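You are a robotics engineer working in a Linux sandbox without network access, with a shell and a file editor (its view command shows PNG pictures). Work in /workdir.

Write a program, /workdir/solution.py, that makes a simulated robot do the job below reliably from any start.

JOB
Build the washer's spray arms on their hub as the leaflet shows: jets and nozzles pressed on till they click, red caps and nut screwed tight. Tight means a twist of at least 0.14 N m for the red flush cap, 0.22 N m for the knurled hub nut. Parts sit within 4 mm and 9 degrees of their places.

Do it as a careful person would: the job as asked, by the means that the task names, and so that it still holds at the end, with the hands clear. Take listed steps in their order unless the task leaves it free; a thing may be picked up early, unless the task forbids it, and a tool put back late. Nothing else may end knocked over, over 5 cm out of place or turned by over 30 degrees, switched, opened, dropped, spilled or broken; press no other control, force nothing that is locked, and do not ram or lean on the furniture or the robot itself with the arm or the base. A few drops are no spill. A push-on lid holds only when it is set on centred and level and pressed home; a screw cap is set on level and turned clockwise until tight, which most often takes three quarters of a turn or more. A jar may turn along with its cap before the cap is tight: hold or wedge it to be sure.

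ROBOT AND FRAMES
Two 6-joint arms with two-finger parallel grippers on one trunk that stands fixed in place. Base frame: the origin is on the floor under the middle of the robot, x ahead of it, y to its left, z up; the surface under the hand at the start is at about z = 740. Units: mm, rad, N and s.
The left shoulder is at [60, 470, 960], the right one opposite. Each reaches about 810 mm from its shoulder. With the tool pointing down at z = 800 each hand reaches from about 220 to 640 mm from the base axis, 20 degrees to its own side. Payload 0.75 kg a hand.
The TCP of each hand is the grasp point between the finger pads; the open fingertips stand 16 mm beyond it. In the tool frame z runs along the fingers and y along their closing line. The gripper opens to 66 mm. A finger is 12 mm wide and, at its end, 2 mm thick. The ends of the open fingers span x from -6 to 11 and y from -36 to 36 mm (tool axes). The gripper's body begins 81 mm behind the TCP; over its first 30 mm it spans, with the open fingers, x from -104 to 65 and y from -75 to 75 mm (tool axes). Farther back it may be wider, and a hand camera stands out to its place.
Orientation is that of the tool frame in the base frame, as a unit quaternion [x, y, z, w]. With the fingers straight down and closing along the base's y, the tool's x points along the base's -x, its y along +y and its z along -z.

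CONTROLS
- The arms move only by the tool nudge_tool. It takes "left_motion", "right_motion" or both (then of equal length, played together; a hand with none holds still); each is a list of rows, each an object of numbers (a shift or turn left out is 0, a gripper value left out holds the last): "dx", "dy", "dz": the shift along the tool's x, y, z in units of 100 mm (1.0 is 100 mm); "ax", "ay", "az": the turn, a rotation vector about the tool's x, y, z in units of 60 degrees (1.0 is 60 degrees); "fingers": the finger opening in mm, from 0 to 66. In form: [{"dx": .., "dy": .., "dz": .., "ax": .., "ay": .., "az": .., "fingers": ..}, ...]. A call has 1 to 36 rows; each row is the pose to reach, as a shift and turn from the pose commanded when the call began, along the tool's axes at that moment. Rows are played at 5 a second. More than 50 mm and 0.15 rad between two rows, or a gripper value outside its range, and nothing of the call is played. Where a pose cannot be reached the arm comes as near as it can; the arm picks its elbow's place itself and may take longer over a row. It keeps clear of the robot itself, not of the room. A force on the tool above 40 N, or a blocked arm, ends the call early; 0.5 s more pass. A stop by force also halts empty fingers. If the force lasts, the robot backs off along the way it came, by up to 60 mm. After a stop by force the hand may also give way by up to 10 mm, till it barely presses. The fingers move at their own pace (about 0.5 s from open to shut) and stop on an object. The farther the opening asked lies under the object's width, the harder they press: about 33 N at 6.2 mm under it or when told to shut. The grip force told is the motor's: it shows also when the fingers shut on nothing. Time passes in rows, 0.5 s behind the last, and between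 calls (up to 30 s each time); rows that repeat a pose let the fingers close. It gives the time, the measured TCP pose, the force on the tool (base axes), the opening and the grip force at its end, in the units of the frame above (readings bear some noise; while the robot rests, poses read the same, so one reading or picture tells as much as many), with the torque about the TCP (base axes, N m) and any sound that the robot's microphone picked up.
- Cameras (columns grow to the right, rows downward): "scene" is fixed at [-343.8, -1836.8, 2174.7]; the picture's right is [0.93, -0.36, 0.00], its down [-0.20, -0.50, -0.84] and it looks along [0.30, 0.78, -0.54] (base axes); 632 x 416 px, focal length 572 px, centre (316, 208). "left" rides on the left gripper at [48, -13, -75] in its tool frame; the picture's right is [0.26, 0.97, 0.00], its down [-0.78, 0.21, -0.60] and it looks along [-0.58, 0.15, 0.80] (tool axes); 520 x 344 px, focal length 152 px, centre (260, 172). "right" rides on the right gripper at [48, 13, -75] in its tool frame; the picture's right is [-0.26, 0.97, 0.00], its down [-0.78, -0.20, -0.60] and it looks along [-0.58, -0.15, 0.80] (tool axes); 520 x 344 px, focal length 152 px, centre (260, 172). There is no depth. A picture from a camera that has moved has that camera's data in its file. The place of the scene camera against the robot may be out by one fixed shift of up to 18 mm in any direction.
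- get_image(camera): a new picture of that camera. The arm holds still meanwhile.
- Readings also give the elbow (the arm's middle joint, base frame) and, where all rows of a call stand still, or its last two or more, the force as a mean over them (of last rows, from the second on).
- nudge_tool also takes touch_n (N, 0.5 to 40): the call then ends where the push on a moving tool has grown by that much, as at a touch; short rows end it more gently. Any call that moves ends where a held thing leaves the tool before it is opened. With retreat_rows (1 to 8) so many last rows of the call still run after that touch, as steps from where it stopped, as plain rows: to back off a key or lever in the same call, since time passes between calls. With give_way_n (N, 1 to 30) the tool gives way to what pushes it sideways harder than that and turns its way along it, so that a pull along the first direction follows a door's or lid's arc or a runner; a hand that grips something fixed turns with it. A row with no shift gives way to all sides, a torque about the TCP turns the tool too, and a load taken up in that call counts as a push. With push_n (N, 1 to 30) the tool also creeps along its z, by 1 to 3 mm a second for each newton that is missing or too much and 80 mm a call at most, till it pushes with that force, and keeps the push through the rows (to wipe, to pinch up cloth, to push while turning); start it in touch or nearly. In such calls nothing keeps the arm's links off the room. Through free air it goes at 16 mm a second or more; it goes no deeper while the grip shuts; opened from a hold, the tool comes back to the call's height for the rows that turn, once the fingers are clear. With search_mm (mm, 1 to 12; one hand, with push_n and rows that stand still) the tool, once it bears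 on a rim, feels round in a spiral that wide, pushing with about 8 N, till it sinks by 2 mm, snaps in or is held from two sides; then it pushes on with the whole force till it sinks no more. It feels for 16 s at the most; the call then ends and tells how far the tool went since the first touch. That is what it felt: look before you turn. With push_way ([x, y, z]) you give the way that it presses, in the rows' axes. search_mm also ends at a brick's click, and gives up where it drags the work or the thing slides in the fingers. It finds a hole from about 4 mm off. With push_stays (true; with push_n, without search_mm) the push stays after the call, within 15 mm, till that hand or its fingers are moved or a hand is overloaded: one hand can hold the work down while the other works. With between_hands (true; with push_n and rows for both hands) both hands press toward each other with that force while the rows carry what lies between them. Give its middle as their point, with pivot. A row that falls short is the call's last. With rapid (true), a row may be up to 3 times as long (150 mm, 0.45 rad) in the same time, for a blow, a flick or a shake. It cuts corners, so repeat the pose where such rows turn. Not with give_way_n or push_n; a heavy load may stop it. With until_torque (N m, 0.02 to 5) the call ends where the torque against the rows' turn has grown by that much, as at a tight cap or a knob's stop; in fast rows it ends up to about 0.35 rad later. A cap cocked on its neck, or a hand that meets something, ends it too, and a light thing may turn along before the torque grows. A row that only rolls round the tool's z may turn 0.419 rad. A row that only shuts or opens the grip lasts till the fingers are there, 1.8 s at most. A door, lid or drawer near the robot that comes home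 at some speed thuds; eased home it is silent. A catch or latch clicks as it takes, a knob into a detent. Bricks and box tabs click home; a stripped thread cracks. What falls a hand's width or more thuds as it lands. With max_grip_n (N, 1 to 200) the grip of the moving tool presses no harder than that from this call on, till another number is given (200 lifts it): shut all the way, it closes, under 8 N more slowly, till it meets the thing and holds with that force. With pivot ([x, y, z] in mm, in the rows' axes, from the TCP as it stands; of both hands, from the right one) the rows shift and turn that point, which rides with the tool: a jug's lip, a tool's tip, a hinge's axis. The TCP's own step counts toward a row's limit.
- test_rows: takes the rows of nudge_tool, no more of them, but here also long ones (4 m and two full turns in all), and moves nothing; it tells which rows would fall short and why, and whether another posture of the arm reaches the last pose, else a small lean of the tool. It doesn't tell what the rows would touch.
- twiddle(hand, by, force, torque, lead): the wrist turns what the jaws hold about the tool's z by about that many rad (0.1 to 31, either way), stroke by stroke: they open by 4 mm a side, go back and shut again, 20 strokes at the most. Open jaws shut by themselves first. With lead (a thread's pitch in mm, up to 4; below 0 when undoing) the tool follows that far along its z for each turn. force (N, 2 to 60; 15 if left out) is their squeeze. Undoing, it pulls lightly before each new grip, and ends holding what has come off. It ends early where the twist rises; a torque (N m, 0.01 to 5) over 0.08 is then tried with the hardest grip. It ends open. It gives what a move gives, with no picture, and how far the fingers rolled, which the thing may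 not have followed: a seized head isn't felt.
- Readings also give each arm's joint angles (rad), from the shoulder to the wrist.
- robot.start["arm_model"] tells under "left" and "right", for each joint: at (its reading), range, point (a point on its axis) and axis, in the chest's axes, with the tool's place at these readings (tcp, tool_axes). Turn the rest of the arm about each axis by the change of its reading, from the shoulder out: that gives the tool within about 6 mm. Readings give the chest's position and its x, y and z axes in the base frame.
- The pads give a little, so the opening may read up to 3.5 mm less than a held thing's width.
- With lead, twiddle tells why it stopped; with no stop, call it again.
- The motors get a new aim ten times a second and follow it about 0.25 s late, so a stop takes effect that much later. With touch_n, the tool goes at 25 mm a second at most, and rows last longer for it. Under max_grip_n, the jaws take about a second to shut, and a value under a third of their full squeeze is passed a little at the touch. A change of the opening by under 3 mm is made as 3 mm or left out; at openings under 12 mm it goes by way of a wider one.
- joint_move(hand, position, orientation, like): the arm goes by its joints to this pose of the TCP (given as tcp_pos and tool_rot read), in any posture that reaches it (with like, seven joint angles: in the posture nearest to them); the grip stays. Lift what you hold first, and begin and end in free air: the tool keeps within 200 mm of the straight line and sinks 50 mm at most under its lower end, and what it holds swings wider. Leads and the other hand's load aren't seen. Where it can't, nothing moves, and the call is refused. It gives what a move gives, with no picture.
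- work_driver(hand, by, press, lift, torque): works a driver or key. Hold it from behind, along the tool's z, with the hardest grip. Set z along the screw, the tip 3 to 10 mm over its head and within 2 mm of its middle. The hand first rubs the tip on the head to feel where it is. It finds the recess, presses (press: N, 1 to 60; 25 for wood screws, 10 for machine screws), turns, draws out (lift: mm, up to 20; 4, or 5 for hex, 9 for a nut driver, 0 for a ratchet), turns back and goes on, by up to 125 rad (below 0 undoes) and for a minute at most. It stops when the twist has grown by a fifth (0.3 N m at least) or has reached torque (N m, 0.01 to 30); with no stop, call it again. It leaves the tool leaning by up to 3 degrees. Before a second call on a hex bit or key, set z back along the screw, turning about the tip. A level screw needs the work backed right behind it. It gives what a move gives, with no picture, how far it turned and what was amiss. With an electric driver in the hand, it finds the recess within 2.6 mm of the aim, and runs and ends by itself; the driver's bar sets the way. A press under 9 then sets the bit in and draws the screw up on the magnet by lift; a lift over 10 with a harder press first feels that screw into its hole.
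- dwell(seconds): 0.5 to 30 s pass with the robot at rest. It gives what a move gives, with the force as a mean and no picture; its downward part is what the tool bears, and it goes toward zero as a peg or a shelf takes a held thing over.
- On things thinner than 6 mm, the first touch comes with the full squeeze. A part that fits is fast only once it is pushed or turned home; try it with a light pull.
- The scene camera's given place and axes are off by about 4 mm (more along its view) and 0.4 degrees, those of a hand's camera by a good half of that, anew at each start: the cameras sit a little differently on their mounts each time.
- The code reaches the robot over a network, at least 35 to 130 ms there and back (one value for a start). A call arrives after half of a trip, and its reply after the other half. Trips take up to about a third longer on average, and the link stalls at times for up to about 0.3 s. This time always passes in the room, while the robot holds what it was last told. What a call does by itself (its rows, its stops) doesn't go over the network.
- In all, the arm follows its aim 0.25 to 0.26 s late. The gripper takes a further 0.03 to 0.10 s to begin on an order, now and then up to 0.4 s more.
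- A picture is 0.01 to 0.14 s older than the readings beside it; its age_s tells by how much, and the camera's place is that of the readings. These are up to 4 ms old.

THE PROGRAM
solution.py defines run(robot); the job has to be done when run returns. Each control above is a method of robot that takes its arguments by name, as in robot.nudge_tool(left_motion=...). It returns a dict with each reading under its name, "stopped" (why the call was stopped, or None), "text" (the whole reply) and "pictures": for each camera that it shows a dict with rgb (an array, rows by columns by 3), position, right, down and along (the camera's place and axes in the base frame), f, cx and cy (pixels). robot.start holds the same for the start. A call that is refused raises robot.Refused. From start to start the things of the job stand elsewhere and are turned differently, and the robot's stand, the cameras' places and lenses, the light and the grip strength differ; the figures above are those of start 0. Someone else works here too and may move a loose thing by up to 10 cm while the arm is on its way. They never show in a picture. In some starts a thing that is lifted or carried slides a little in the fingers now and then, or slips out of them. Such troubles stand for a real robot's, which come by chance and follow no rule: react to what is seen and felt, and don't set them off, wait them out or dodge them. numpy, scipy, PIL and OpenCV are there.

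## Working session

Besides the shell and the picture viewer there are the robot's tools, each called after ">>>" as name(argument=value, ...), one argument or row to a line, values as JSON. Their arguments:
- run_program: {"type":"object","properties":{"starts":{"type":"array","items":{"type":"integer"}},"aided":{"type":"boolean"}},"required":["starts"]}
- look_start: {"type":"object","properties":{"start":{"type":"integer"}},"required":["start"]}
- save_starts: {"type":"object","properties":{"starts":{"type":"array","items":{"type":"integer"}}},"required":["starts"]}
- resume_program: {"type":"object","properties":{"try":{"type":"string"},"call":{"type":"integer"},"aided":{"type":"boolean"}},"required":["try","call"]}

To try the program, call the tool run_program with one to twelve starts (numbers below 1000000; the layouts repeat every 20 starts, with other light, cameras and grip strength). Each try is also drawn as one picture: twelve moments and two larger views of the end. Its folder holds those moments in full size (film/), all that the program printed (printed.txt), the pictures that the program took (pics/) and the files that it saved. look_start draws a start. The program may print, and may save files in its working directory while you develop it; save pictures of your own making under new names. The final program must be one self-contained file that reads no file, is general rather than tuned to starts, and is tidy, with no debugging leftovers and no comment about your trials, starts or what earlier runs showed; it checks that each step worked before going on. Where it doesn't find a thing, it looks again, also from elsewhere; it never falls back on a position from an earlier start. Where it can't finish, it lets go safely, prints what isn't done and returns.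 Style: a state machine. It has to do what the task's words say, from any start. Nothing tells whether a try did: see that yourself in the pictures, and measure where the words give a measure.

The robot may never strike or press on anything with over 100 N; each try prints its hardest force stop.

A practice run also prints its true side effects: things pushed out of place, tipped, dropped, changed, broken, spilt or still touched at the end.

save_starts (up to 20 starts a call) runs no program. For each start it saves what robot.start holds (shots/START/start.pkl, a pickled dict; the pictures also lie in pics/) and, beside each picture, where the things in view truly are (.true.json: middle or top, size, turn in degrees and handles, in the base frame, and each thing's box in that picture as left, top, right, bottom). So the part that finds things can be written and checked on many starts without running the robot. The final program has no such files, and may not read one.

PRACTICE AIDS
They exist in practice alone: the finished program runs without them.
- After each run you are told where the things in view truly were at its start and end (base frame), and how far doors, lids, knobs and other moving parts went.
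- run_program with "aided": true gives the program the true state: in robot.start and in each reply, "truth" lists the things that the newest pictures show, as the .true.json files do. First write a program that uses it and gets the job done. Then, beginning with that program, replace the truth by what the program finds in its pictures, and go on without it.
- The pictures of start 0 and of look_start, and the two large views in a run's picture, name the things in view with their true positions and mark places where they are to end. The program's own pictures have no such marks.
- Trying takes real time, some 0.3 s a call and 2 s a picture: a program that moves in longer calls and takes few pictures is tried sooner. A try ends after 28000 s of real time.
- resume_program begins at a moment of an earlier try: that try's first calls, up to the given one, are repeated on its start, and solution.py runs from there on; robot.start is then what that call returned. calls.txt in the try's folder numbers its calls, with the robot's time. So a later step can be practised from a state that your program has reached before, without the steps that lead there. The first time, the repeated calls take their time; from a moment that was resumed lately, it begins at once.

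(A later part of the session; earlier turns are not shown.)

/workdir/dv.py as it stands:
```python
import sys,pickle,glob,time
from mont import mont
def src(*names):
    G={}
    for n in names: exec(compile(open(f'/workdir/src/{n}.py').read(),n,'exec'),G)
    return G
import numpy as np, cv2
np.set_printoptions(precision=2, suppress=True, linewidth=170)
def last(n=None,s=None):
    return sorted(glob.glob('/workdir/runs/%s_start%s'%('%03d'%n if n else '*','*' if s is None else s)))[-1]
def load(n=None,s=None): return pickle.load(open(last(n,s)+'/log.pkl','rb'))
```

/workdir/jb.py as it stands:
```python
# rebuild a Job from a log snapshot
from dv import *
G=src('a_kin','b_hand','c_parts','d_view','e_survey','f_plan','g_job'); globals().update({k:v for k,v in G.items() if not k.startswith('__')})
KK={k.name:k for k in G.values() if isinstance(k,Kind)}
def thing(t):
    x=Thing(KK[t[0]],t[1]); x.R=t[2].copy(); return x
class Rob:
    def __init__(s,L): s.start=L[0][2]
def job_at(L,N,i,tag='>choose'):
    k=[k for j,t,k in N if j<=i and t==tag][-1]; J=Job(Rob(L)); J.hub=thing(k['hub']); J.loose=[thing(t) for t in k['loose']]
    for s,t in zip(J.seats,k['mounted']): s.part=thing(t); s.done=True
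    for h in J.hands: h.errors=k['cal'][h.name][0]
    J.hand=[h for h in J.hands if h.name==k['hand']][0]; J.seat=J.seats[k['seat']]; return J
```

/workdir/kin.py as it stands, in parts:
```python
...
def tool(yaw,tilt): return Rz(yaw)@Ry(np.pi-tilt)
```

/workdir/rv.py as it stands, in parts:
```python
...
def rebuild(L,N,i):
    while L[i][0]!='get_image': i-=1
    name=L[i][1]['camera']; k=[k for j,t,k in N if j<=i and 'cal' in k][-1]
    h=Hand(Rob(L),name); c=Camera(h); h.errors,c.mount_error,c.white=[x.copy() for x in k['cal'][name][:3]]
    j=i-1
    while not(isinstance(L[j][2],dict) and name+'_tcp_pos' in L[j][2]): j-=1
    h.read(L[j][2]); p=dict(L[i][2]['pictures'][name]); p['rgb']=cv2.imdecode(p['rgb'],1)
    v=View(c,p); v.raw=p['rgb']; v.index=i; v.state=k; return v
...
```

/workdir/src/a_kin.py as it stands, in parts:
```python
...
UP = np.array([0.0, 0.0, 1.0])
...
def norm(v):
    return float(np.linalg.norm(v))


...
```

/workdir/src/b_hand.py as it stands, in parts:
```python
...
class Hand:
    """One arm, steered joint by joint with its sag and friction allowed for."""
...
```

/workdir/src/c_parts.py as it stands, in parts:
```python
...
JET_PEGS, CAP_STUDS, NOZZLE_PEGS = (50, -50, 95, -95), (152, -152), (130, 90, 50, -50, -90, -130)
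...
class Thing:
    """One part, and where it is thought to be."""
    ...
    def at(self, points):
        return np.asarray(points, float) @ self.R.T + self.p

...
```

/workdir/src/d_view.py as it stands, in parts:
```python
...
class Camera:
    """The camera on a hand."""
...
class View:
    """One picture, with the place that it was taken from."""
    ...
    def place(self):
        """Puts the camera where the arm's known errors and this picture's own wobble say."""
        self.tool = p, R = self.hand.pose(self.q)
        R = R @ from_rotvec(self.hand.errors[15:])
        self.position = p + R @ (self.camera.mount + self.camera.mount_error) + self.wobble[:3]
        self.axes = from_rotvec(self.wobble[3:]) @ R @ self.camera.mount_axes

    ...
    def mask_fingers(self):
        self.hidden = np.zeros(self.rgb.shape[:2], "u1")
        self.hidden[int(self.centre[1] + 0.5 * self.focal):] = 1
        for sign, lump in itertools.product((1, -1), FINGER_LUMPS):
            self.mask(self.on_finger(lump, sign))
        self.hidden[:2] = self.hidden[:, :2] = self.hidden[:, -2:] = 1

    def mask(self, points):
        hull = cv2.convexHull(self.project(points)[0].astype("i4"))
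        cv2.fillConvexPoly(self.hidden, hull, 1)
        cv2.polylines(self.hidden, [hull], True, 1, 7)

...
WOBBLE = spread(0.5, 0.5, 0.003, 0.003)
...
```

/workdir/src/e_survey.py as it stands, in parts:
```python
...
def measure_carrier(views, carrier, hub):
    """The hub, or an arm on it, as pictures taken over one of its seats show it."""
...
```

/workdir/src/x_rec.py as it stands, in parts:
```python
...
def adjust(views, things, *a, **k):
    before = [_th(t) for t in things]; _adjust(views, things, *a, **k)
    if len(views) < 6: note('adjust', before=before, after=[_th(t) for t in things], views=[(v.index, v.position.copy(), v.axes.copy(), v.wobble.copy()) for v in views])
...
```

View /workdir/v/pv.png

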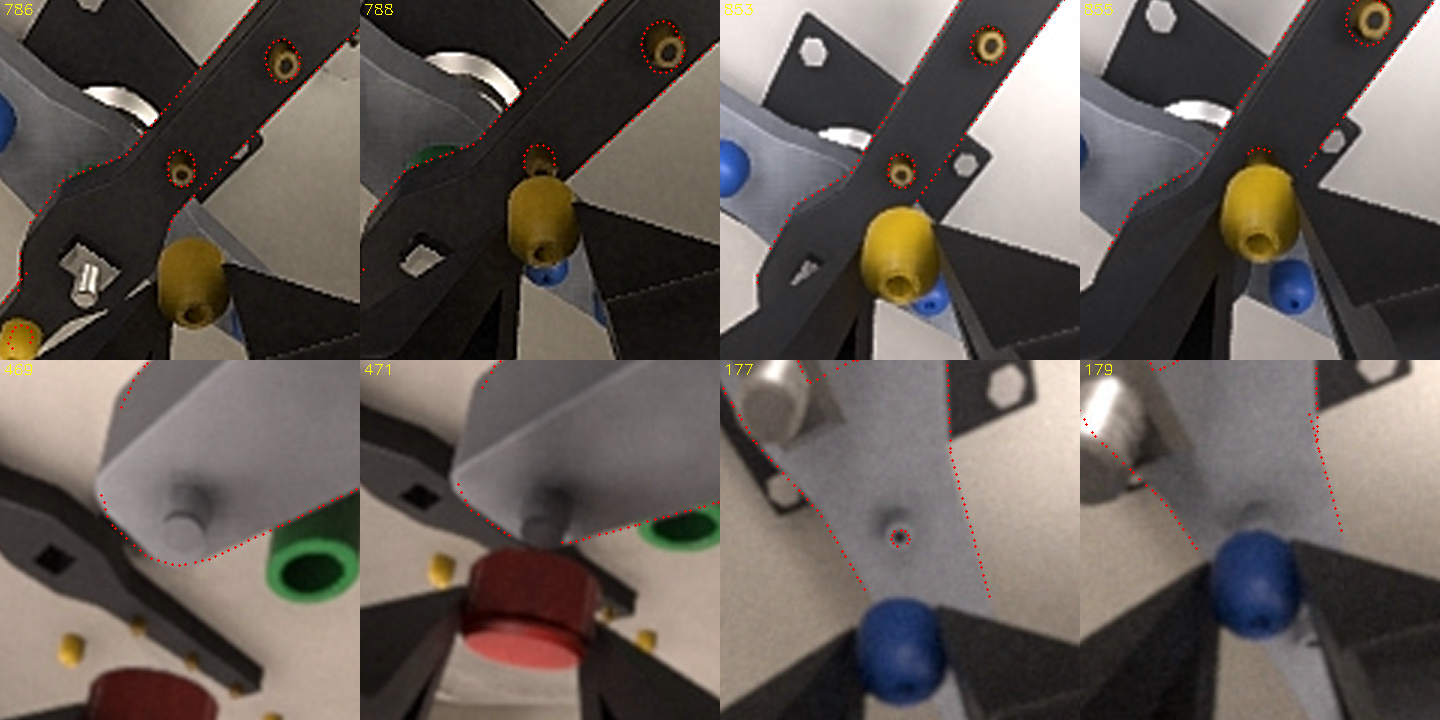

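```bash
cd /workdir && cat > mkcases.py <<'E'
from rv import *
cases=[]
for d in sorted(glob.glob('runs/031_start*')+glob.glob('runs/029_start*')):
    L,N=pickle.load(open(d+'/log.pkl','rb'))
    for n,(i,tag,k) in enumerate(N):
        if tag!='>set_on': continue
        looks=[x for x in N[:n] if x[1]=='>look_at_load'][-2:]
        nm='wash' if k['seat']<9 else 'rinse'; off=([0,0]+list(JET_PEGS)+list(CAP_STUDS)+[0,0]+list(NOZZLE_PEGS))[k['seat']]
        kind=thing(k['part']).kind; tr=[]; vs=[]
        for j,_,kl in looks:
            T=L[j+1][2].get('truth',[]); p,R=kl['pose']; est=p+R@kl['hold'][0]
            arm=[t for t in T if nm in t['name']]
            held=sorted([t for t in T if kind.name.split()[-1] in t['name']],key=lambda t:np.linalg.norm(t['centre']-est-[0,0,8]))
            if not arm or not held or held[0]['tilt']>5 or arm[0]['tilt']>0: break
            c=np.array(held[0]['centre'],float); c[2]-=kind.height/2
            if norm(c-est)>14: break
            a=np.radians(arm[0]['yaw']); dd=np.array([np.cos(a),np.sin(a)]); ctr=np.array(arm[0]['centre'][:2],float)
            if dd@(k['place'][1]-k['hub'][1])[:2]*off<0: dd=-dd
            A=[[1,0],[0,1/100]]; bv=[0,0]; us=[0]; nv=np.array([-dd[1],dd[0]]); W=[1,1/0.0175/1*0.01*100]
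            rowsA=[[1,0],[0,1/0.0175]]; 
            for t in T:
                if t['name'].split()[-1] in(('jet','cap') if nm=='wash' else ('nozzle',)) and abs(t['foot_top_z'][0]-(803 if nm=='wash' else 845))<1.5:
                    x=(np.array(t['centre'][:2])-ctr); s=x@dd; s0=min(JET_PEGS+CAP_STUDS if nm=='wash' else NOZZLE_PEGS,key=lambda y:abs(y-s))
                    if abs(x@nv)<4: rowsA.append([1,s0]); bv.append(x@nv); us.append(s-s0)
            co=np.linalg.lstsq(np.array(rowsA,float),np.array(bv,float),rcond=None)[0]
            peg=np.r_[ctr+dd*(off+np.mean(us))+nv*(co[0]+co[1]*off),803 if nm=='wash' else 845]
            tr.append(peg-c); v=rebuild(L,N,j+1); v.camera.hand.robot=None; v.state=None; v.rgb=None; vs.append(v)
        else:
            k0=looks[0][2]
            cases.append(dict(id=d[5:]+':%d'%i,views=[dict(q=v.q,raw=cv2.imencode('.png',v.raw)[1],hand=v.hand.name,errors=v.hand.errors,mount=(v.camera.mount,v.camera.mount_axes,v.camera.mount_error,v.camera.white),opening=v.opening,f=v.focal,c=v.centre) for v in vs],truth=tr,hold=k0['hold'],kind=kind.name,seat=k['seat'],off=off,mounted=k0['mounted'],hub=k['hub'],heading=k['move'][5]))
pickle.dump(cases,open('v/cases.pkl','wb')); print(len(cases))
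E
python3 mkcases.py; cat > ev.py <<'E'
from jb import *
CASES=pickle.load(open('v/cases.pkl','rb'))
def mkview(d):
    h=Hand.__new__(Hand); h.name=d['hand']; h.side=1 if h.name=='left' else -1; h.errors=d['errors']; h.q=d['q']
    c=Camera.__new__(Camera); c.hand=h; c.mount,c.mount_axes,c.mount_error,c.white=d['mount']
    v=View.__new__(View); v.camera,v.hand,v.opening,v.q,v.focal,v.centre=c,h,d['opening'],d['q'],d['f'],d['c']
    v.raw=cv2.imdecode(d['raw'],1); v.rgb=cv2.GaussianBlur(v.raw.astype('f4'),(0,0),0.6); v.wobble=np.zeros(6); v.place(); v.mask_fingers(); return v
def fit_held(v,kind,hp,hR,sd=(1.2,0.5,2.0,0.015,0.05,0.015)):
    tcp,R=v.tool; part=Thing(kind,tcp+R@hp); part.R=R@hR; ax=block_diag(R,R)
    adjust([v],[part],(6,4,3,2,1.5),[ax@np.diag(np.array(sd)**2)@ax.T],[WOBBLE*1e-4]); return part
def report(name,rows):
    X=np.array(rows); out=name.ljust(14)
    for kk in range(3):
        x=X[X[:,0]==kk,1:]; out+=' %s m%s sd%s >2:%d/%d'%('bry'[kk],np.array2string(x.mean(0),precision=1,separator=',').replace(' ',''),np.array2string(x.std(0),precision=2,separator=',').replace(' ',''),(np.hypot(x[:,0],x[:,1])>2).sum(),len(x))
    print(out,flush=True)
def err(c,e):
    f=np.array([np.cos(c['heading']),np.sin(c['heading']),0]); s=np.cross(UP,f)*(1 if c['views'][0]['hand']=='left' else -1)
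    return ('bry'.index(c['kind'][0]),e@f,e@s,e[2])
E
python3 - <<'E'
from ev import *
R={k:[] for k in('both','last','first')}
for c in CASES:
    kind=KK[c['kind']]; hp,hR,_=c['hold']; vs=[mkview(d) for d in c['views']]; held=[]
    for v in vs:
        part=fit_held(v,kind,hp,hR); hp,hR=v.tool[1].T@(part.p-v.tool[0]),v.tool[1].T@part.R; v.mask(part.at(kind.hull)); held.append(part.p)
    arm=thing(c['mounted'][1 if c['seat']<9 else 9]); hub=thing(c['hub']); H=24 if c['seat']<9 else 16
    for name,use,j in(('first',vs[:1],0),('last',vs[1:],1),('both',vs,1)):
        for v in vs: v.wobble=np.zeros(6); v.place()
        try: a=measure_carrier(use,arm,hub)
        except Setback: continue
        R[name].append(err(c,a.at([c['off'],0,H])-held[j]-c['truth'][j]))
for k in R: report(k,R[k])
E
```

```text
134
both           b m[0.4,0.1,-1.] sd[0.71,0.54,0.71] >2:1/55 r m[0.4,-0.2,0.5] sd[1.22,0.52,0.79] >2:6/36 y m[-0.,0.1,0.1] sd[0.79,0.52,1.07] >2:1/43
last           b m[0.5,0.1,-1.] sd[0.69,0.54,0.66] >2:1/55 r m[0.3,-0.3,0.5] sd[1.26,0.75,0.68] >2:6/35 y m[-0.,0.1,0.1] sd[0.76,0.55,0.96] >2:1/43
first          b m[0.1,0.,-0.7] sd[0.77,0.52,0.72] >2:2/55 r m[0.6,-0.2,0.4] sd[1.19,0.68,0.8] >2:8/36 y m[0.1,0.1,0.] sd[0.84,0.49,0.96] >2:1/43
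```

```bash
cd /workdir && ls && wc -l src/*.py && cat mk.sh && cat src/g_job.py
```

```text
ba.py
ba2.py
cal1.py
cal2.py
ck.py
dv.py
e1.py
e2.py
e3.py
e4.py
ed.py
ev.py
fake.py
fing.py
geo.py
jb.py
kin.py
kp.py
lay.py
ld.py
ld2.py
lib0.py
lib1.py
lv.py
mk.sh
mkcases.py
mont.py
old
orth.py
pics
pr.py
pr28.py
pv.py
runs
rv.py
servo.py
shots
sj.py
sj2.py
sl.py
solution.py
src
st.py
start0
sv2.py
t1.py
t2.py
tb.py
tb2.py
tp.py
tplan.py
tr.py
tt.py
tv.py
tv2.py
tv3.py
v
vis0.py
  124 src/a_kin.py
  206 src/b_hand.py
  147 src/c_parts.py
  267 src/d_view.py
  169 src/e_survey.py
  128 src/f_plan.py
  636 src/g_job.py
   13 src/t_noise.py
   10 src/t_survey.py
   59 src/x_rec.py
 1759 total
#!/bin/sh
cd /workdir
cat src/a_kin.py src/b_hand.py src/c_parts.py src/d_view.py src/e_survey.py src/f_plan.py src/g_job.py > solution.py
[ "$1" = final ] || cat src/x_rec.py >> solution.py
python3 -c "import ast;ast.parse(open('solution.py').read())" && wc -l solution.py


# ---------------------------------------------------------------- the job

# Poses of the left hand (x, y, z, heading, tilt) that show its half of the bench, and swings and tilts that show the hub.
BENCH_POSES = ((330, 120, 960, -60, 0), (400, 60, 940, -30, 20), (380, -40, 930, -80, 30), (470, 160, 960, -70, 5),
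               (560, 110, 930, -25, 35), (430, 180, 920, 5, 45), (570, 300, 950, -60, 10), (620, 450, 940, 10, 15),
               (450, 360, 960, 40, 0), (450, 560, 960, -10, -10), (310, 480, 960, 30, -5), (300, 280, 950, -20, -15))
HUB_POSES = ((0, 15), (-40, 35), (0, 50), (50, 35), (30, 10))
SEARCH_STEPS = [(0, 0)] + [(r * math.cos(a), r * math.sin(a)) for r, count in ((2.0, 6), (3.8, 10))
                           for a in np.arange(count) * 2 * math.pi / count]
ATTEMPTS = 6
PIECE = rad(16)                                             # of a turning stroke, between two readings of the twist
PROUD = {JET: 1.0, NOZZLE: 5.0, CAP: 2.5, NUT: 7.5}         # mm above its seat, before it is pressed or screwed
RIM = {JET: 5.5, NOZZLE: 11.5, CAP: 5.5}                    # mm above its seat, from where on it may stand on the rim
PITCH = {CAP: 0.85, NUT: 1.25}                              # mm a turn
PLAY = {WASH_ARM: 0.05, RINSE_ARM: 0.12}                    # rad by which an arm tips on the shaft


class Seat:
    """A place in the assembly: on the hub, or along the arm that sits in the seat host."""

    def __init__(self, kind, height, entry, host=None, offset=0.0, turn=0.0):
        self.kind, self.height, self.entry = kind, height, entry
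        self.host, self.offset, self.turn = host, offset, turn
        self.part, self.done, self.failures = None, False, 0
        self.turned = 0.0

    def on(self, carrier):
        return Thing(self.kind, carrier.at([self.offset, 0, self.height]), carrier.yaw + self.turn)


def leaflet():
    """The seats in the order in which the leaflet fills them."""
    wash, rinse = Seat(WASH_ARM, 39, SHAFT_TOP, turn=math.pi / 2), Seat(RINSE_ARM, 89, SHAFT_TOP)
    return [Seat(RING, 30, SHAFT_TOP), wash, *[Seat(JET, 24, 33, wash, x) for x in JET_PEGS],
            *[Seat(CAP, 24, 33, wash, x) for x in CAP_STUDS], Seat(SPACER, 63, SHAFT_TOP), rinse,
            *[Seat(NOZZLE, 16, 24, rinse, x) for x in NOZZLE_PEGS], Seat(RING, 105, SHAFT_TOP), Seat(NUT, 114, STUD_TOP)]


class Job:
    """The state machine. Each state is a method that returns the next state, or None at the end."""

    def __init__(self, robot):
        self.robot = robot
        self.hands = [Hand(robot, "left"), Hand(robot, "right")]
        self.cameras = {hand: Camera(hand) for hand in self.hands}
        self.hand = self.hands[0]
        self.seats = leaflet()
        self.seat = self.seats[0]
        self.hub, self.loose = None, []
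        self.part = self.move = self.hold = None
        self.local = self.place = None

    def run(self):
        state = self.survey
        while state:
            try:
                state = state()
            except (Setback, self.robot.Refused) as trouble:
                print(f"{self.seat.kind.name}: {trouble}")
                hopeless = state == self.finish or self.seat.failures > ATTEMPTS + 4
                state = None if hopeless else self.recover
        self.report()

    # ------------------------------------------------------------ what is where

    def carrier(self, seat):
        return seat.host.part if seat.host else self.hub

    def straight_place(self, seat):
        return seat.on(seat.host.on(self.hub) if seat.host else self.hub)

    def mounted(self):
        return [seat.part for seat in self.seats if seat.part]

    def obstacles(self, without=None):
        """The blocks that a hand has to keep clear of: parts, hub, leaflet and the robot's own stand."""
        stand = [(0, 0, 1, 0, 185, 650, 0, 840)]
        if self.hub is None:
            return np.array(stand + [(600, 0, 1, 0, 400, 800, 0, TABLE + STUD_TOP)], float)
        x, y = self.hub.p[:2]
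        card = [(x + 350 + back, y, 1, 0, 100, 270, 0, TABLE + top) for back, top in ((0, 60), (35, 130), (70, 200), (105, 280))]
        things = [thing for thing in [self.hub] + self.loose + self.mounted() if thing is not without]
        return np.vstack([blocks_of(things), card, stand])

    # ------------------------------------------------------------ getting about

    def shortfall(self, tcp, R):
        """How much higher the working hand, with what it holds, has to be to pass a pose safely."""
        points = hand_points(66)[::3]
        if self.hold:
            points = np.vstack([points, self.hold.kind.underside @ self.hold.R.T + self.hold.p])
        points = points @ R.T + tcp
        level, upright = gaps(points, self.obstacles(self.part if self.hold else None))
        return max(0.0, TABLE + 35 - points[:, 2].min(), (22 - upright - 3 * np.maximum(level - 35, 0)).max())

    def go(self, p, R, **options):
        """Takes the working hand to a pose, no higher over the bench than it has to."""
        self.hand.travel(self.hand.within_reach(p, R), R, self.shortfall, **options)

    def back_off(self):
        """Draws the working hand straight up into free air."""
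        hand = self.hand
        path = hand.rise(hand.q, max(self.shortfall(*hand.pose()), 15))
        hand.goal = hand.pose(path[-1])
        hand.drive(path, free=False)
        hand.anchor()

    def park(self):
        self.go(np.array([300.0, 520.0 * self.hand.side, 1000.0]), tool_axes(0, 0))

    def use(self, hand):
        if hand is not self.hand:
            self.park()
            self.hand = hand

    def shoot(self):
        return self.cameras[self.hand].shoot()

    def carry(self, p, heading, **options):
        self.hand.line(*self.hold.tool_pose(p, heading), **options)

    def held_at(self):
        return self.hold.part_pose(*self.hand.pose())[0]

    def let_go(self):
        """Opens the fingers and draws them up past the part."""
        kind, self.hold = self.hold.kind, None
        self.hand.relax(rest=0)
        self.hand.set_fingers(kind.jaws)
        p, R = self.hand.goal
        self.hand.line(self.hand.within_reach(p + UP * (kind.height + 12), R), step=8)

    # ------------------------------------------------------------ states

    def look_from(self, hand, poses):
        self.use(hand)
        views = []
        for p, R in poses:
            self.go(p, R, fingers=66, rest=2)
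            views.append(self.shoot())
        return views

    def pose_to_see(self, hand, p, swing, tilt, distance):
        """A pose from which the hand's camera has a place in plain view, short of the fingers."""
        heading = hand.azimuth(p) + rad(swing)
        R = tool_axes(heading, rad(tilt))
        tcp = p - distance * tool_axes(heading, rad(tilt + 8))[:, 2] - R @ self.cameras[hand].mount
        return np.r_[tcp[:2], max(tcp[2], TABLE + STUD_TOP + 45)], R

    def view_bench(self):
        """Pictures of the whole bench from both hands, turned a little further at each attempt."""
        turn = 12 * ((self.seat.failures + 1) % 3 - 1)
        return [view for hand in sorted(self.hands, key=lambda hand: hand is not self.hand) for view in self.look_from(
            hand, [(np.array([x, y * hand.side, z], float), tool_axes(rad(heading + turn) * hand.side, rad(tilt)))
                   for x, y, z, heading, tilt in BENCH_POSES])]

    def survey(self):
        """Looks the bench over with both hands, calibrates them and lists the parts."""
        for self.hand in self.hands:
            self.hand.anchor()
            self.park()
        views = self.view_bench()
        for camera in self.cameras.values():
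            own = [view for view in views if view.camera is camera]
            camera.learn_white(own)
            camera.learn_mount(own[:6])
        middle = find_hub(views)[0].p
        for hand in self.hands:
            views += self.look_from(hand, [self.pose_to_see(hand, middle, swing * hand.side, tilt, 270) for swing, tilt in HUB_POSES])
        self.hub = calibrate(self.hands, views)
        for hand in self.hands:
            hand.goal = hand.pose()
        self.loose = take_stock(views, self.hub, [], [seat.kind for seat in self.seats])
        return self.choose

    def choose(self):
        """Picks the next seat, a part for it and a way to bring it there."""
        self.seat = seat = next((seat for seat in self.seats if not seat.done), None)
        if seat is None:
            self.seat = self.seats[-1]
            return self.finish
        if seat.failures >= ATTEMPTS:
            return self.finish
        self.part = None
        if seat.kind.long and self.clear_the_way():
            return self.fetch
        parts = [part for part in self.loose if part.kind is seat.kind]
        if not parts:
            raise Setback("none is in sight")
        lift = max(seat.entry + 20 - seat.height, 30)
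        goal = Options(self.hands, seat.on(self.carrier(seat)), self.obstacles(), lift)
        picks = {part: Options(self.hands, part, self.obstacles(part)) for part in parts}
        moves = {part: picks[part].move_to(goal) for part in parts}
        self.part = min(parts, key=lambda part: (moves[part].cost, picks[part].cost()))
        self.move = moves[self.part]
        if self.move.cost > 5 + goal.cost():
            self.move = cheapest([self.move, self.by_way_of_bench(picks[self.part], goal)])
        if self.move.cost == math.inf:
            raise Setback("no hand can bring it to its place")
        return self.fetch

    def free_places(self, part):
        """Places on the bench with room for a part, also once both arms are on the hub."""
        others = [thing for thing in [self.hub] + self.loose if thing is not part]
        arms = [self.straight_place(seat) for seat in self.seats if seat.kind.long and seat.kind is not part.kind]
        places = []
        for x, y in itertools.product(np.arange(-185, 130, 35), np.arange(-400, 401, 40)):
            for yaw in np.arange(0, math.pi, rad(15)) if part.kind.long else [0.0]:
                place = Thing(part.kind, self.hub.at([x, y, 0]), yaw)
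                rim = place.at(part.kind.underside) - self.hub.p
                if rim[:, 0].min() > 205 - self.hub.p[0] and rim[:, 0].max() < 220 and abs(rim[:, 1]).max() < 500 and norm(place.p - part.p) > 30:
                    above = self.mounted() if part.kind.long else arms
                    place.match = min(room_around(place, others), room_around(place, above), 45)
                    if place.match > 14:
                        places.append(place)
        return places

    def by_way_of_bench(self, pick, goal=None):
        """A move that puts a part down where it is easy to take, for goal if one is given."""
        takers = [hand for (hand, _), (cost, _) in (goal or pick).ways.items() if cost < (goal or pick).cost() + 2]
        givers = [hand for (hand, _), (cost, _) in pick.ways.items() if cost < pick.cost() + 2]

        def unhandiness(place):
            reach = [min(self.wrist_reach(hand, place) for hand in hands or self.hands) for hands in (givers, takers)]
            return max(*reach, 430) - 2 * place.match

        moves = []
        for place in sorted(self.free_places(pick.place), key=unhandiness)[:24 if pick.place.kind.long else 6]:
            there = Options(self.hands, place, self.obstacles(pick.place))
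            move = pick.move_to(there)
            moves.append(move._replace(cost=move.cost + 4 + (there.move_to(goal).cost if goal else there.cost())))
        return cheapest(moves)

    @staticmethod
    def wrist_reach(hand, place):
        """How far from the shoulder the wrist is when the hand, somewhat tilted, takes a part."""
        away = (place.p - shoulder(hand.side))[:2]
        if not place.kind.long:
            return norm(away) - 110
        return min(norm(away + sign * 110 * place.R[:2, 0]) for sign in (1, -1))

    def clear_the_way(self):
        """Plans to move a loose part that would be hard to reach once the next arm is on the hub and fitted out."""
        arm = [self.straight_place(seat) for seat in self.seats if self.seat in (seat, seat.host)]
        for part in self.loose:
            if part.kind is not self.seat.kind and room_around(part, arm) < 90:
                blocks = np.vstack([self.obstacles(part), blocks_of(arm) + [0, 0, 0, 0, 0, 0, 3, 0]])
                if room_around(part, arm) < 8 or Options(self.hands, part, blocks).cost() > 8:
                    self.part, self.move = part, self.by_way_of_bench(Options(self.hands, part, self.obstacles(part)))
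                    if self.move.cost < math.inf:
                        return True
        return False

    def fetch(self):
        """Looks at the part from two heights, takes it and lifts it."""
        part, hold, hand = self.part, self.move.hold, self.move.hold.hand
        kind, planned = part.kind, Thing(part.kind, part.p, part.yaw)
        self.use(hand)

        def pose(height):
            turned = wrap(part.yaw - planned.yaw, math.pi) if kind.long else 0.0
            return hold.tool_pose(part.p + UP * height, self.move.pick_heading + turned)

        self.go(*pose(kind.height + 55), fingers=kind.jaws, rest=2)
        views = [self.shoot()]
        if not sight(views, part):
            return self.search
        if norm(part.p - planned.p) > 8 or abs(wrap(part.yaw - planned.yaw)) > 0.1:
            return self.choose
        hand.line(*pose(kind.height + 14), rest=2)
        views.append(self.shoot())
        if not sight(views, part):
            return self.search
        hand.line(*pose(5), step=6)
        hand.line(*pose(0), step=3)
        hand.settle(1.6)
        self.grip(hold, part.p)
        hand.line(hand.goal[0] + UP * 15, step=5, rest=0)
        return self.put_down if self.move.place.p[2] < TABLE + 5 else self.line_up

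    def grip(self, hold, p):
        """Shuts the fingers on a part that stands at p."""
        hand, kind = hold.hand, hold.kind
        hand.set_fingers(0, 4)
        if not kind.width - 4 < hand.opening < kind.width + 1.5:
            raise Setback(f"the fingers shut to {hand.opening:.0f} mm")
< truncated lines 364-398 >
...part), key=lambda place: self.wrist_reach(hold.hand, place) - 3 * place.match)
        self.move = cheapest(Move(cost, hold, heading, place, heading)
                             for place in places[:30] for cost, heading in [hold.best_heading(place, blocks)])
        if self.move.cost == math.inf:
            raise Setback("there is no room to put it down")
        return self.put_down

    def put_down(self):
        place, heading = self.move.place, self.move.place_heading
        self.go(*self.hold.tool_pose(place.p + UP * 25, heading), rest=2)
        self.look_at_load()
        for height in (5, -1.5) if self.hold.seen else (17, 11, 5, -1.5):
            if not self.hand.blocked():
                self.carry(place.p + UP * height, heading, step=4, free=False)
        self.part.p, self.part.R = np.r_[self.held_at()[:2], TABLE], rot_z(heading)
        self.let_go()
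        return self.choose

    def line_up(self):
        """Looks at the seat from two heights and centres the part over it."""
        seat, hand, heading = self.seat, self.hand, self.move.place_heading
        local = carrier = self.carrier(seat)
        top = (seat.entry if seat.host else STUD_TOP) - seat.height
        aside = rot_z(heading) @ [0, 55 * hand.side, 0] if seat.kind.long else np.zeros(3)
        views = []
        for offset in (aside + UP * (top + (28 if seat.kind.long else 42)), UP * (top + 14)):
            p, R = self.hold.tool_pose(seat.on(local).p + offset, heading)
            if views:
                hand.line(hand.within_reach(p, R), R, rest=2)
            else:
                self.go(p, R, rest=2)
            views.append(self.look_at_load())
            if not self.hold.sound():
                seat.failures += 1
                return self.set_aside
            local = measure_carrier(views, carrier, self.hub)
        if seat.host:
            carrier.R = local.R
        self.local, self.place = local, seat.on(local)
        self.carry(self.place.p + UP * (seat.entry - seat.height + 4), heading, step=5)
        hand.settle(1.3)
        if hand.blocked():
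            raise Setback("it meets something above its seat")
        return self.set_on if seat.host else self.slide_on

    def slide_on(self):
        """Leads a part down the shaft or the stud, feeling round if it lands on the rim."""
        seat, hand, heading = self.seat, self.hand, self.move.place_heading
        mouth, bottom = self.place.p + UP * (seat.entry - seat.height), self.place.p[2] + PROUD.get(seat.kind, 0)
        depth = min(11.0, mouth[2] - bottom)
        for step in SEARCH_STEPS:
            p, R = self.hold.tool_pose(mouth + [*step, -depth], heading)
            if any(step):
                hand.come_down(p, R, depth + 6, rest=2, free=False)
            else:
                hand.line(p, R, step=3, rest=2, free=False)
            if self.held_at()[2] < mouth[2] - 0.57 * depth:
                break
        else:
            raise Setback("it does not go on")
        axis, before = self.held_at()[:2], math.inf
        while bottom + 2 < self.held_at()[2] < before - 1.5:
            before = self.held_at()[2]
            self.carry(np.r_[axis, max(before - 14, bottom - 1.5)], heading, step=3.5, free=False)
        seat.done = seat.kind is RING and self.held_at()[2] < bottom + 4 and self.holds_on()
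        self.install()
        self.let_go()
        return self.tighten if seat.kind is NUT else self.choose if seat.done else self.check

    def install(self):
        place = self.seat.on(self.carrier(self.seat))
        self.part.p, self.part.R, self.seat.part = place.p, place.R, self.part
        self.loose.remove(self.part)

    def on_peg(self, proud, tip):
        """The tool's pose with the held part proud of its seat, when the arm has tipped under it by tip.
        Tipping wedges the arm straight on the shaft."""
        seat, arm = self.seat, self.seat.host.kind
        askew = wrap(self.local.yaw - seat.host.on(self.hub).yaw)
        swung = Thing(arm, self.local.p, self.local.yaw - askew * tip / PLAY[arm])
        about = swung.R[:, 1] * np.sign(seat.offset)
        pivot = swung.at([0, 0, seat.height / 2])
        p = pivot + from_rotvec(about * tip) @ (seat.on(swung).p + UP * proud - pivot) + UP * 18 * tip
        for share in (1, 0.7, 0.4, 0):
            R = from_rotvec(about * tip * share) @ self.hold.tool_pose(p, self.move.place_heading)[1]
            q = self.hand.angles(p - R @ self.hold.p, R, self.hand.q[3])
            if q is not None and q[2] > 0.5:
                break
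        return p - R @ self.hold.p, R

    def bear_down(self, newtons):
        """Pushes the held part onto the tipped arm. Gives how far it then is from sitting home."""
        hand, tip = self.hand, PLAY[self.seat.host.kind]
        home = self.on_peg(0, tip)[0]
        outward = (self.place.p - self.hub.p) * [1, 1, 0] / abs(self.seat.offset)
        hand.follow([self.on_peg(max((hand.pose()[0] - home)[2] - 0.5, -5), tip)], push=-newtons * (UP + tip * outward),
                    rest=2, free=False, way=[0, 1, 0, 0, 0, 0])
        return hand.pose()[0] - home

    def land(self):
        """Lowers the held part onto its peg or stud, and on till the arm has tipped as far as its play allows."""
        seat = self.seat
        proud, play = PROUD[seat.kind], PLAY[seat.host.kind]
        self.hand.follow([self.on_peg(height, 0) for height in np.arange(proud, seat.entry - seat.height + 2, 3)[::-1]]
                         + [self.on_peg(proud, tip) for tip in np.linspace(0, play, 5)[1:]] + [self.on_peg(proud - 1.5, play)],
                         rest=2, free=False)
        self.bear_down(4)
        return self.bear_down(4)[2]

    def comes_off(self):
        """Tries the held part with a light pull."""
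        self.hand.relax(rest=0)
        self.hand.line(self.hand.goal[0] + UP * (self.place.p[2] + 25 - self.held_at()[2]), step=5, rest=2, free=False)
        return self.hand.miss()[2] > -6

    def set_on(self):
        """Sets a part on its peg or stud and makes sure that it does not stand on the rim."""
        kind = self.seat.kind
        if self.land() > RIM[kind]:
            if self.comes_off():
                raise Setback("it stood on the rim")
            self.land()
        if kind is not CAP:
            return self.press
        self.install()
        self.level_arm(self.place.p + UP * PROUD[CAP], self.move.place_heading)
        return self.tighten

    def clicked(self):
        return self.seat.kind in (JET, NOZZLE) and any(sound in self.hand.heard for sound in ("snap", "click"))

    def press(self):
        """Presses a jet or a nozzle on, ever harder, till it clicks."""
        for newtons in (8, 12, 16, 19, 22):
            if not self.clicked():
                self.bear_down(newtons)
        if not self.clicked():
            raise Setback("it did not click")
        self.install()
        self.level_arm(self.place.p, self.move.place_heading)
        return self.check

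    def level_arm(self, p, heading):
        """Leads an arm back, by the part held on it near p, to lie level and straight, and lets go."""
        seat = self.seat
        across = seat.host.on(self.hub).R[:, 1]
        self.carry(p + across * (across @ (self.straight_place(seat).p - p)), heading, step=3, free=False)
        self.swing_arm(seat)
        self.let_go()

    def swing_arm(self, seat):
        """Notes that the arm under a seat has followed the part held on it."""
        arm, lever = seat.host.part, (self.held_at() - self.hub.p) * np.sign(seat.offset)
        arm.R = rot_z(math.atan2(lever[1], lever[0]))
        for other in self.seats:
            if other.part and other.host is seat.host:
                other.part.p = other.on(arm).p

    def plan_strokes(self, seat, sweeps):
        """The hold, first heading and sweep that suit a seated part best."""
        place, blocks = seat.on(self.carrier(seat)), self.obstacles(seat.part)
        plans = []
        for sweep in sweeps:
            for (hand, tilt), (cost, heading) in Options(self.hands, place, blocks, 30, sweep).ways.items():
                plans.append((cost + 6 / (sweep + 0.1) + (hand is not self.hand), Hold(hand, place.kind, tilt), heading, sweep))
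        cost, *plan = min(plans, key=lambda plan: plan[0])
        if cost == math.inf:
            raise Setback("no hand can take hold of it")
        return plan

    def straddle(self, part, hold, heading):
        """Brings the open fingers round a part of the assembly."""
        self.use(hold.hand)
        self.go(*hold.tool_pose(part.p + UP * 30, heading), fingers=part.kind.jaws, rest=2)
        if not sight([self.shoot()], part, 5, 1.0):
            raise Setback("it is not on its seat")
        self.hand.line(*hold.tool_pose(part.p, heading), step=5)

    def stroke(self, heading, sweep, stiff):
        """Turns the held part clockwise in short pieces till it resists. Gives the twist after each piece."""
        hand, middle, twists = self.hand, self.held_at(), []
        while len(twists) < round(sweep / PIECE):
            headings = heading - PIECE * (len(twists) + np.array([1, 2, 3]) / 3)
            hand.follow([self.hold.tool_pose(middle, h) for h in headings], rest=0, free=False)
            twists.append(hand.torque[2])
            if twists[-1] > stiff and len(twists) > 1 or abs(hand.miss() @ rot_z(headings[-1])[:, 0]) > 4:
                break
        return twists

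    def tighten(self):
        """Turns a cap or the nut stroke by stroke till it resists, and does so again under a fresh grip."""
        seat, part = self.seat, self.seat.part
        plan, first, sweep = self.plan_strokes(seat, (8 * PIECE, 6 * PIECE, 3 * PIECE))
        hand, floor, resisted = plan.hand, seat.on(self.carrier(seat)).p[2], False

        def height():
            return floor + max(PROUD[part.kind] - PITCH[part.kind] * seat.turned / (2 * math.pi), 0)

        part.p[2] = height()
        self.straddle(part, plan, first)
        while seat.turned < 2 * math.pi * (PROUD[part.kind] / PITCH[part.kind] + 3 + seat.failures):
            part.p[2] = height()
            if not sight([self.shoot()], part, 3.5 if seat.host else 2, 0.5):
                raise Setback("it is not seen between the fingers")
            hand.goal = plan.tool_pose(part.p, first)
            hand.settle(1.8, 2)
            self.grip(Hold(hand, part.kind, plan.tilt), part.p)
            stiff = 0.11 + 0.005 * hand.squeeze
            twists = self.stroke(first, sweep, stiff)
            turned = len(twists) * PIECE
            seat.turned += turned
            part.p = self.held_at()
            if seat.host:
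                self.swing_arm(seat)
            if resisted and twists[-1] > stiff and len(twists) <= 3:
                hand.relax(rest=0)
                if seat.host:
                    self.level_arm(np.r_[part.p[:2], floor], yaw_tilt(hand.goal[1])[0])
                else:
                    self.let_go()
                return self.check
            resisted = twists[-1] > stiff
            self.hold = None
            hand.relax(rest=0)
            hand.set_fingers(part.kind.jaws, 2)
            back = np.linspace(first - turned, first, 2 * len(twists) + 1)[1:]
            hand.follow([plan.tool_pose(part.p, heading) for heading in back])
        raise Setback("it does not get tight")

    def check(self):
        """Looks whether the part sits on its seat."""
        seat = self.seat
        place = seat.on(self.carrier(seat))
        seen = Thing(seat.kind, place.p, place.yaw)
        if not sight([self.shoot()], seen, 4 if seat.host else 1.5, 3) or seen.p[2] > place.p[2] + 3.5:
            raise Setback("it is not seen sitting home")
        seat.part.p, seat.part.R = place.p, seen.R
        seat.done = True
        return self.choose

    def recover(self):
        """Backs away from a setback, and goes on with the part in the hand or looks for it."""
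        seat, hand = self.seat, self.hand
        seat.failures += 1
        hand.relax()
        if self.hold and not seat.part:
            self.part.p = np.r_[self.held_at()[:2], TABLE]
            if self.clicked():
                self.install()
        if seat.part or not self.holds_on():
            self.hold = None
            hand.set_fingers(self.part.kind.jaws if self.part else 66)
        self.back_off()
        if self.hub is None:
            return self.survey if seat.failures < ATTEMPTS else self.finish
        if self.hold:
            again = seat.failures % 3 and seat.failures < ATTEMPTS and self.move.place.p[2] > TABLE + 5
            return self.line_up if again else self.set_aside
        return self.search

    def look_around(self, p, distance, swings=(0, 50, -50)):
        turn = 17 * (self.seat.failures % 3 - 1)
        return self.look_from(self.hand, [self.pose_to_see(self.hand, p, swing + turn, 15, distance) for swing in swings])

    def search(self):
        """Looks for a part: on its seat, then near where it was, then all over the bench."""
        seat = self.seat
        self.part = part = self.part or Thing(seat.kind, self.hub.p)
        if seat.failures >= ATTEMPTS:
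            return self.finish
        if part in self.loose:
            self.loose.remove(part)
        place = seat.on(self.carrier(seat))
        if part.kind is seat.kind and norm((part.p - place.p)[:2]) < 25:
            found = find_on_axis(self.look_around(place.p, 170, (0, 40)), place, seat.entry - seat.height + 8)
            if found:
                part.p, part.R = found.p, found.R
                return self.take_up(found.p[2] - place.p[2])
        seat.part = None
        found = take_stock(self.look_around(np.r_[part.p[:2], TABLE], 290), self.hub, self.loose, [part.kind])
        if not found:
            found = take_stock(self.view_bench(), self.hub, self.loose, [part.kind])
        if not found:
            raise Setback("it was not found again")
        self.loose += found
        return self.choose

    def take_up(self, proud):
        """Goes on with a part that was found on its seat, standing proud of it by so much."""
        seat = self.seat
        if seat.kind in PITCH and proud < PROUD[seat.kind] + 3.5:
            seat.part = self.part
            return self.tighten
        if seat.kind is RING or proud < 3.5 and (seat.part or not seat.host):
            seat.part, seat.done = self.part, True
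        else:
            seat.part = None
            self.loose.append(self.part)
        return self.choose

    def finish(self):
        """Lets go, clears the work and says how far the job has got."""
        if self.hold:
            self.let_go()
        self.park()
        return None

    def report(self):
        missing = [seat.kind.name for seat in self.seats if not seat.done]
        print("Not done: " + ", ".join(missing) if missing else "The spray arms are built.")


def run(robot):
    Job(robot).run()
```

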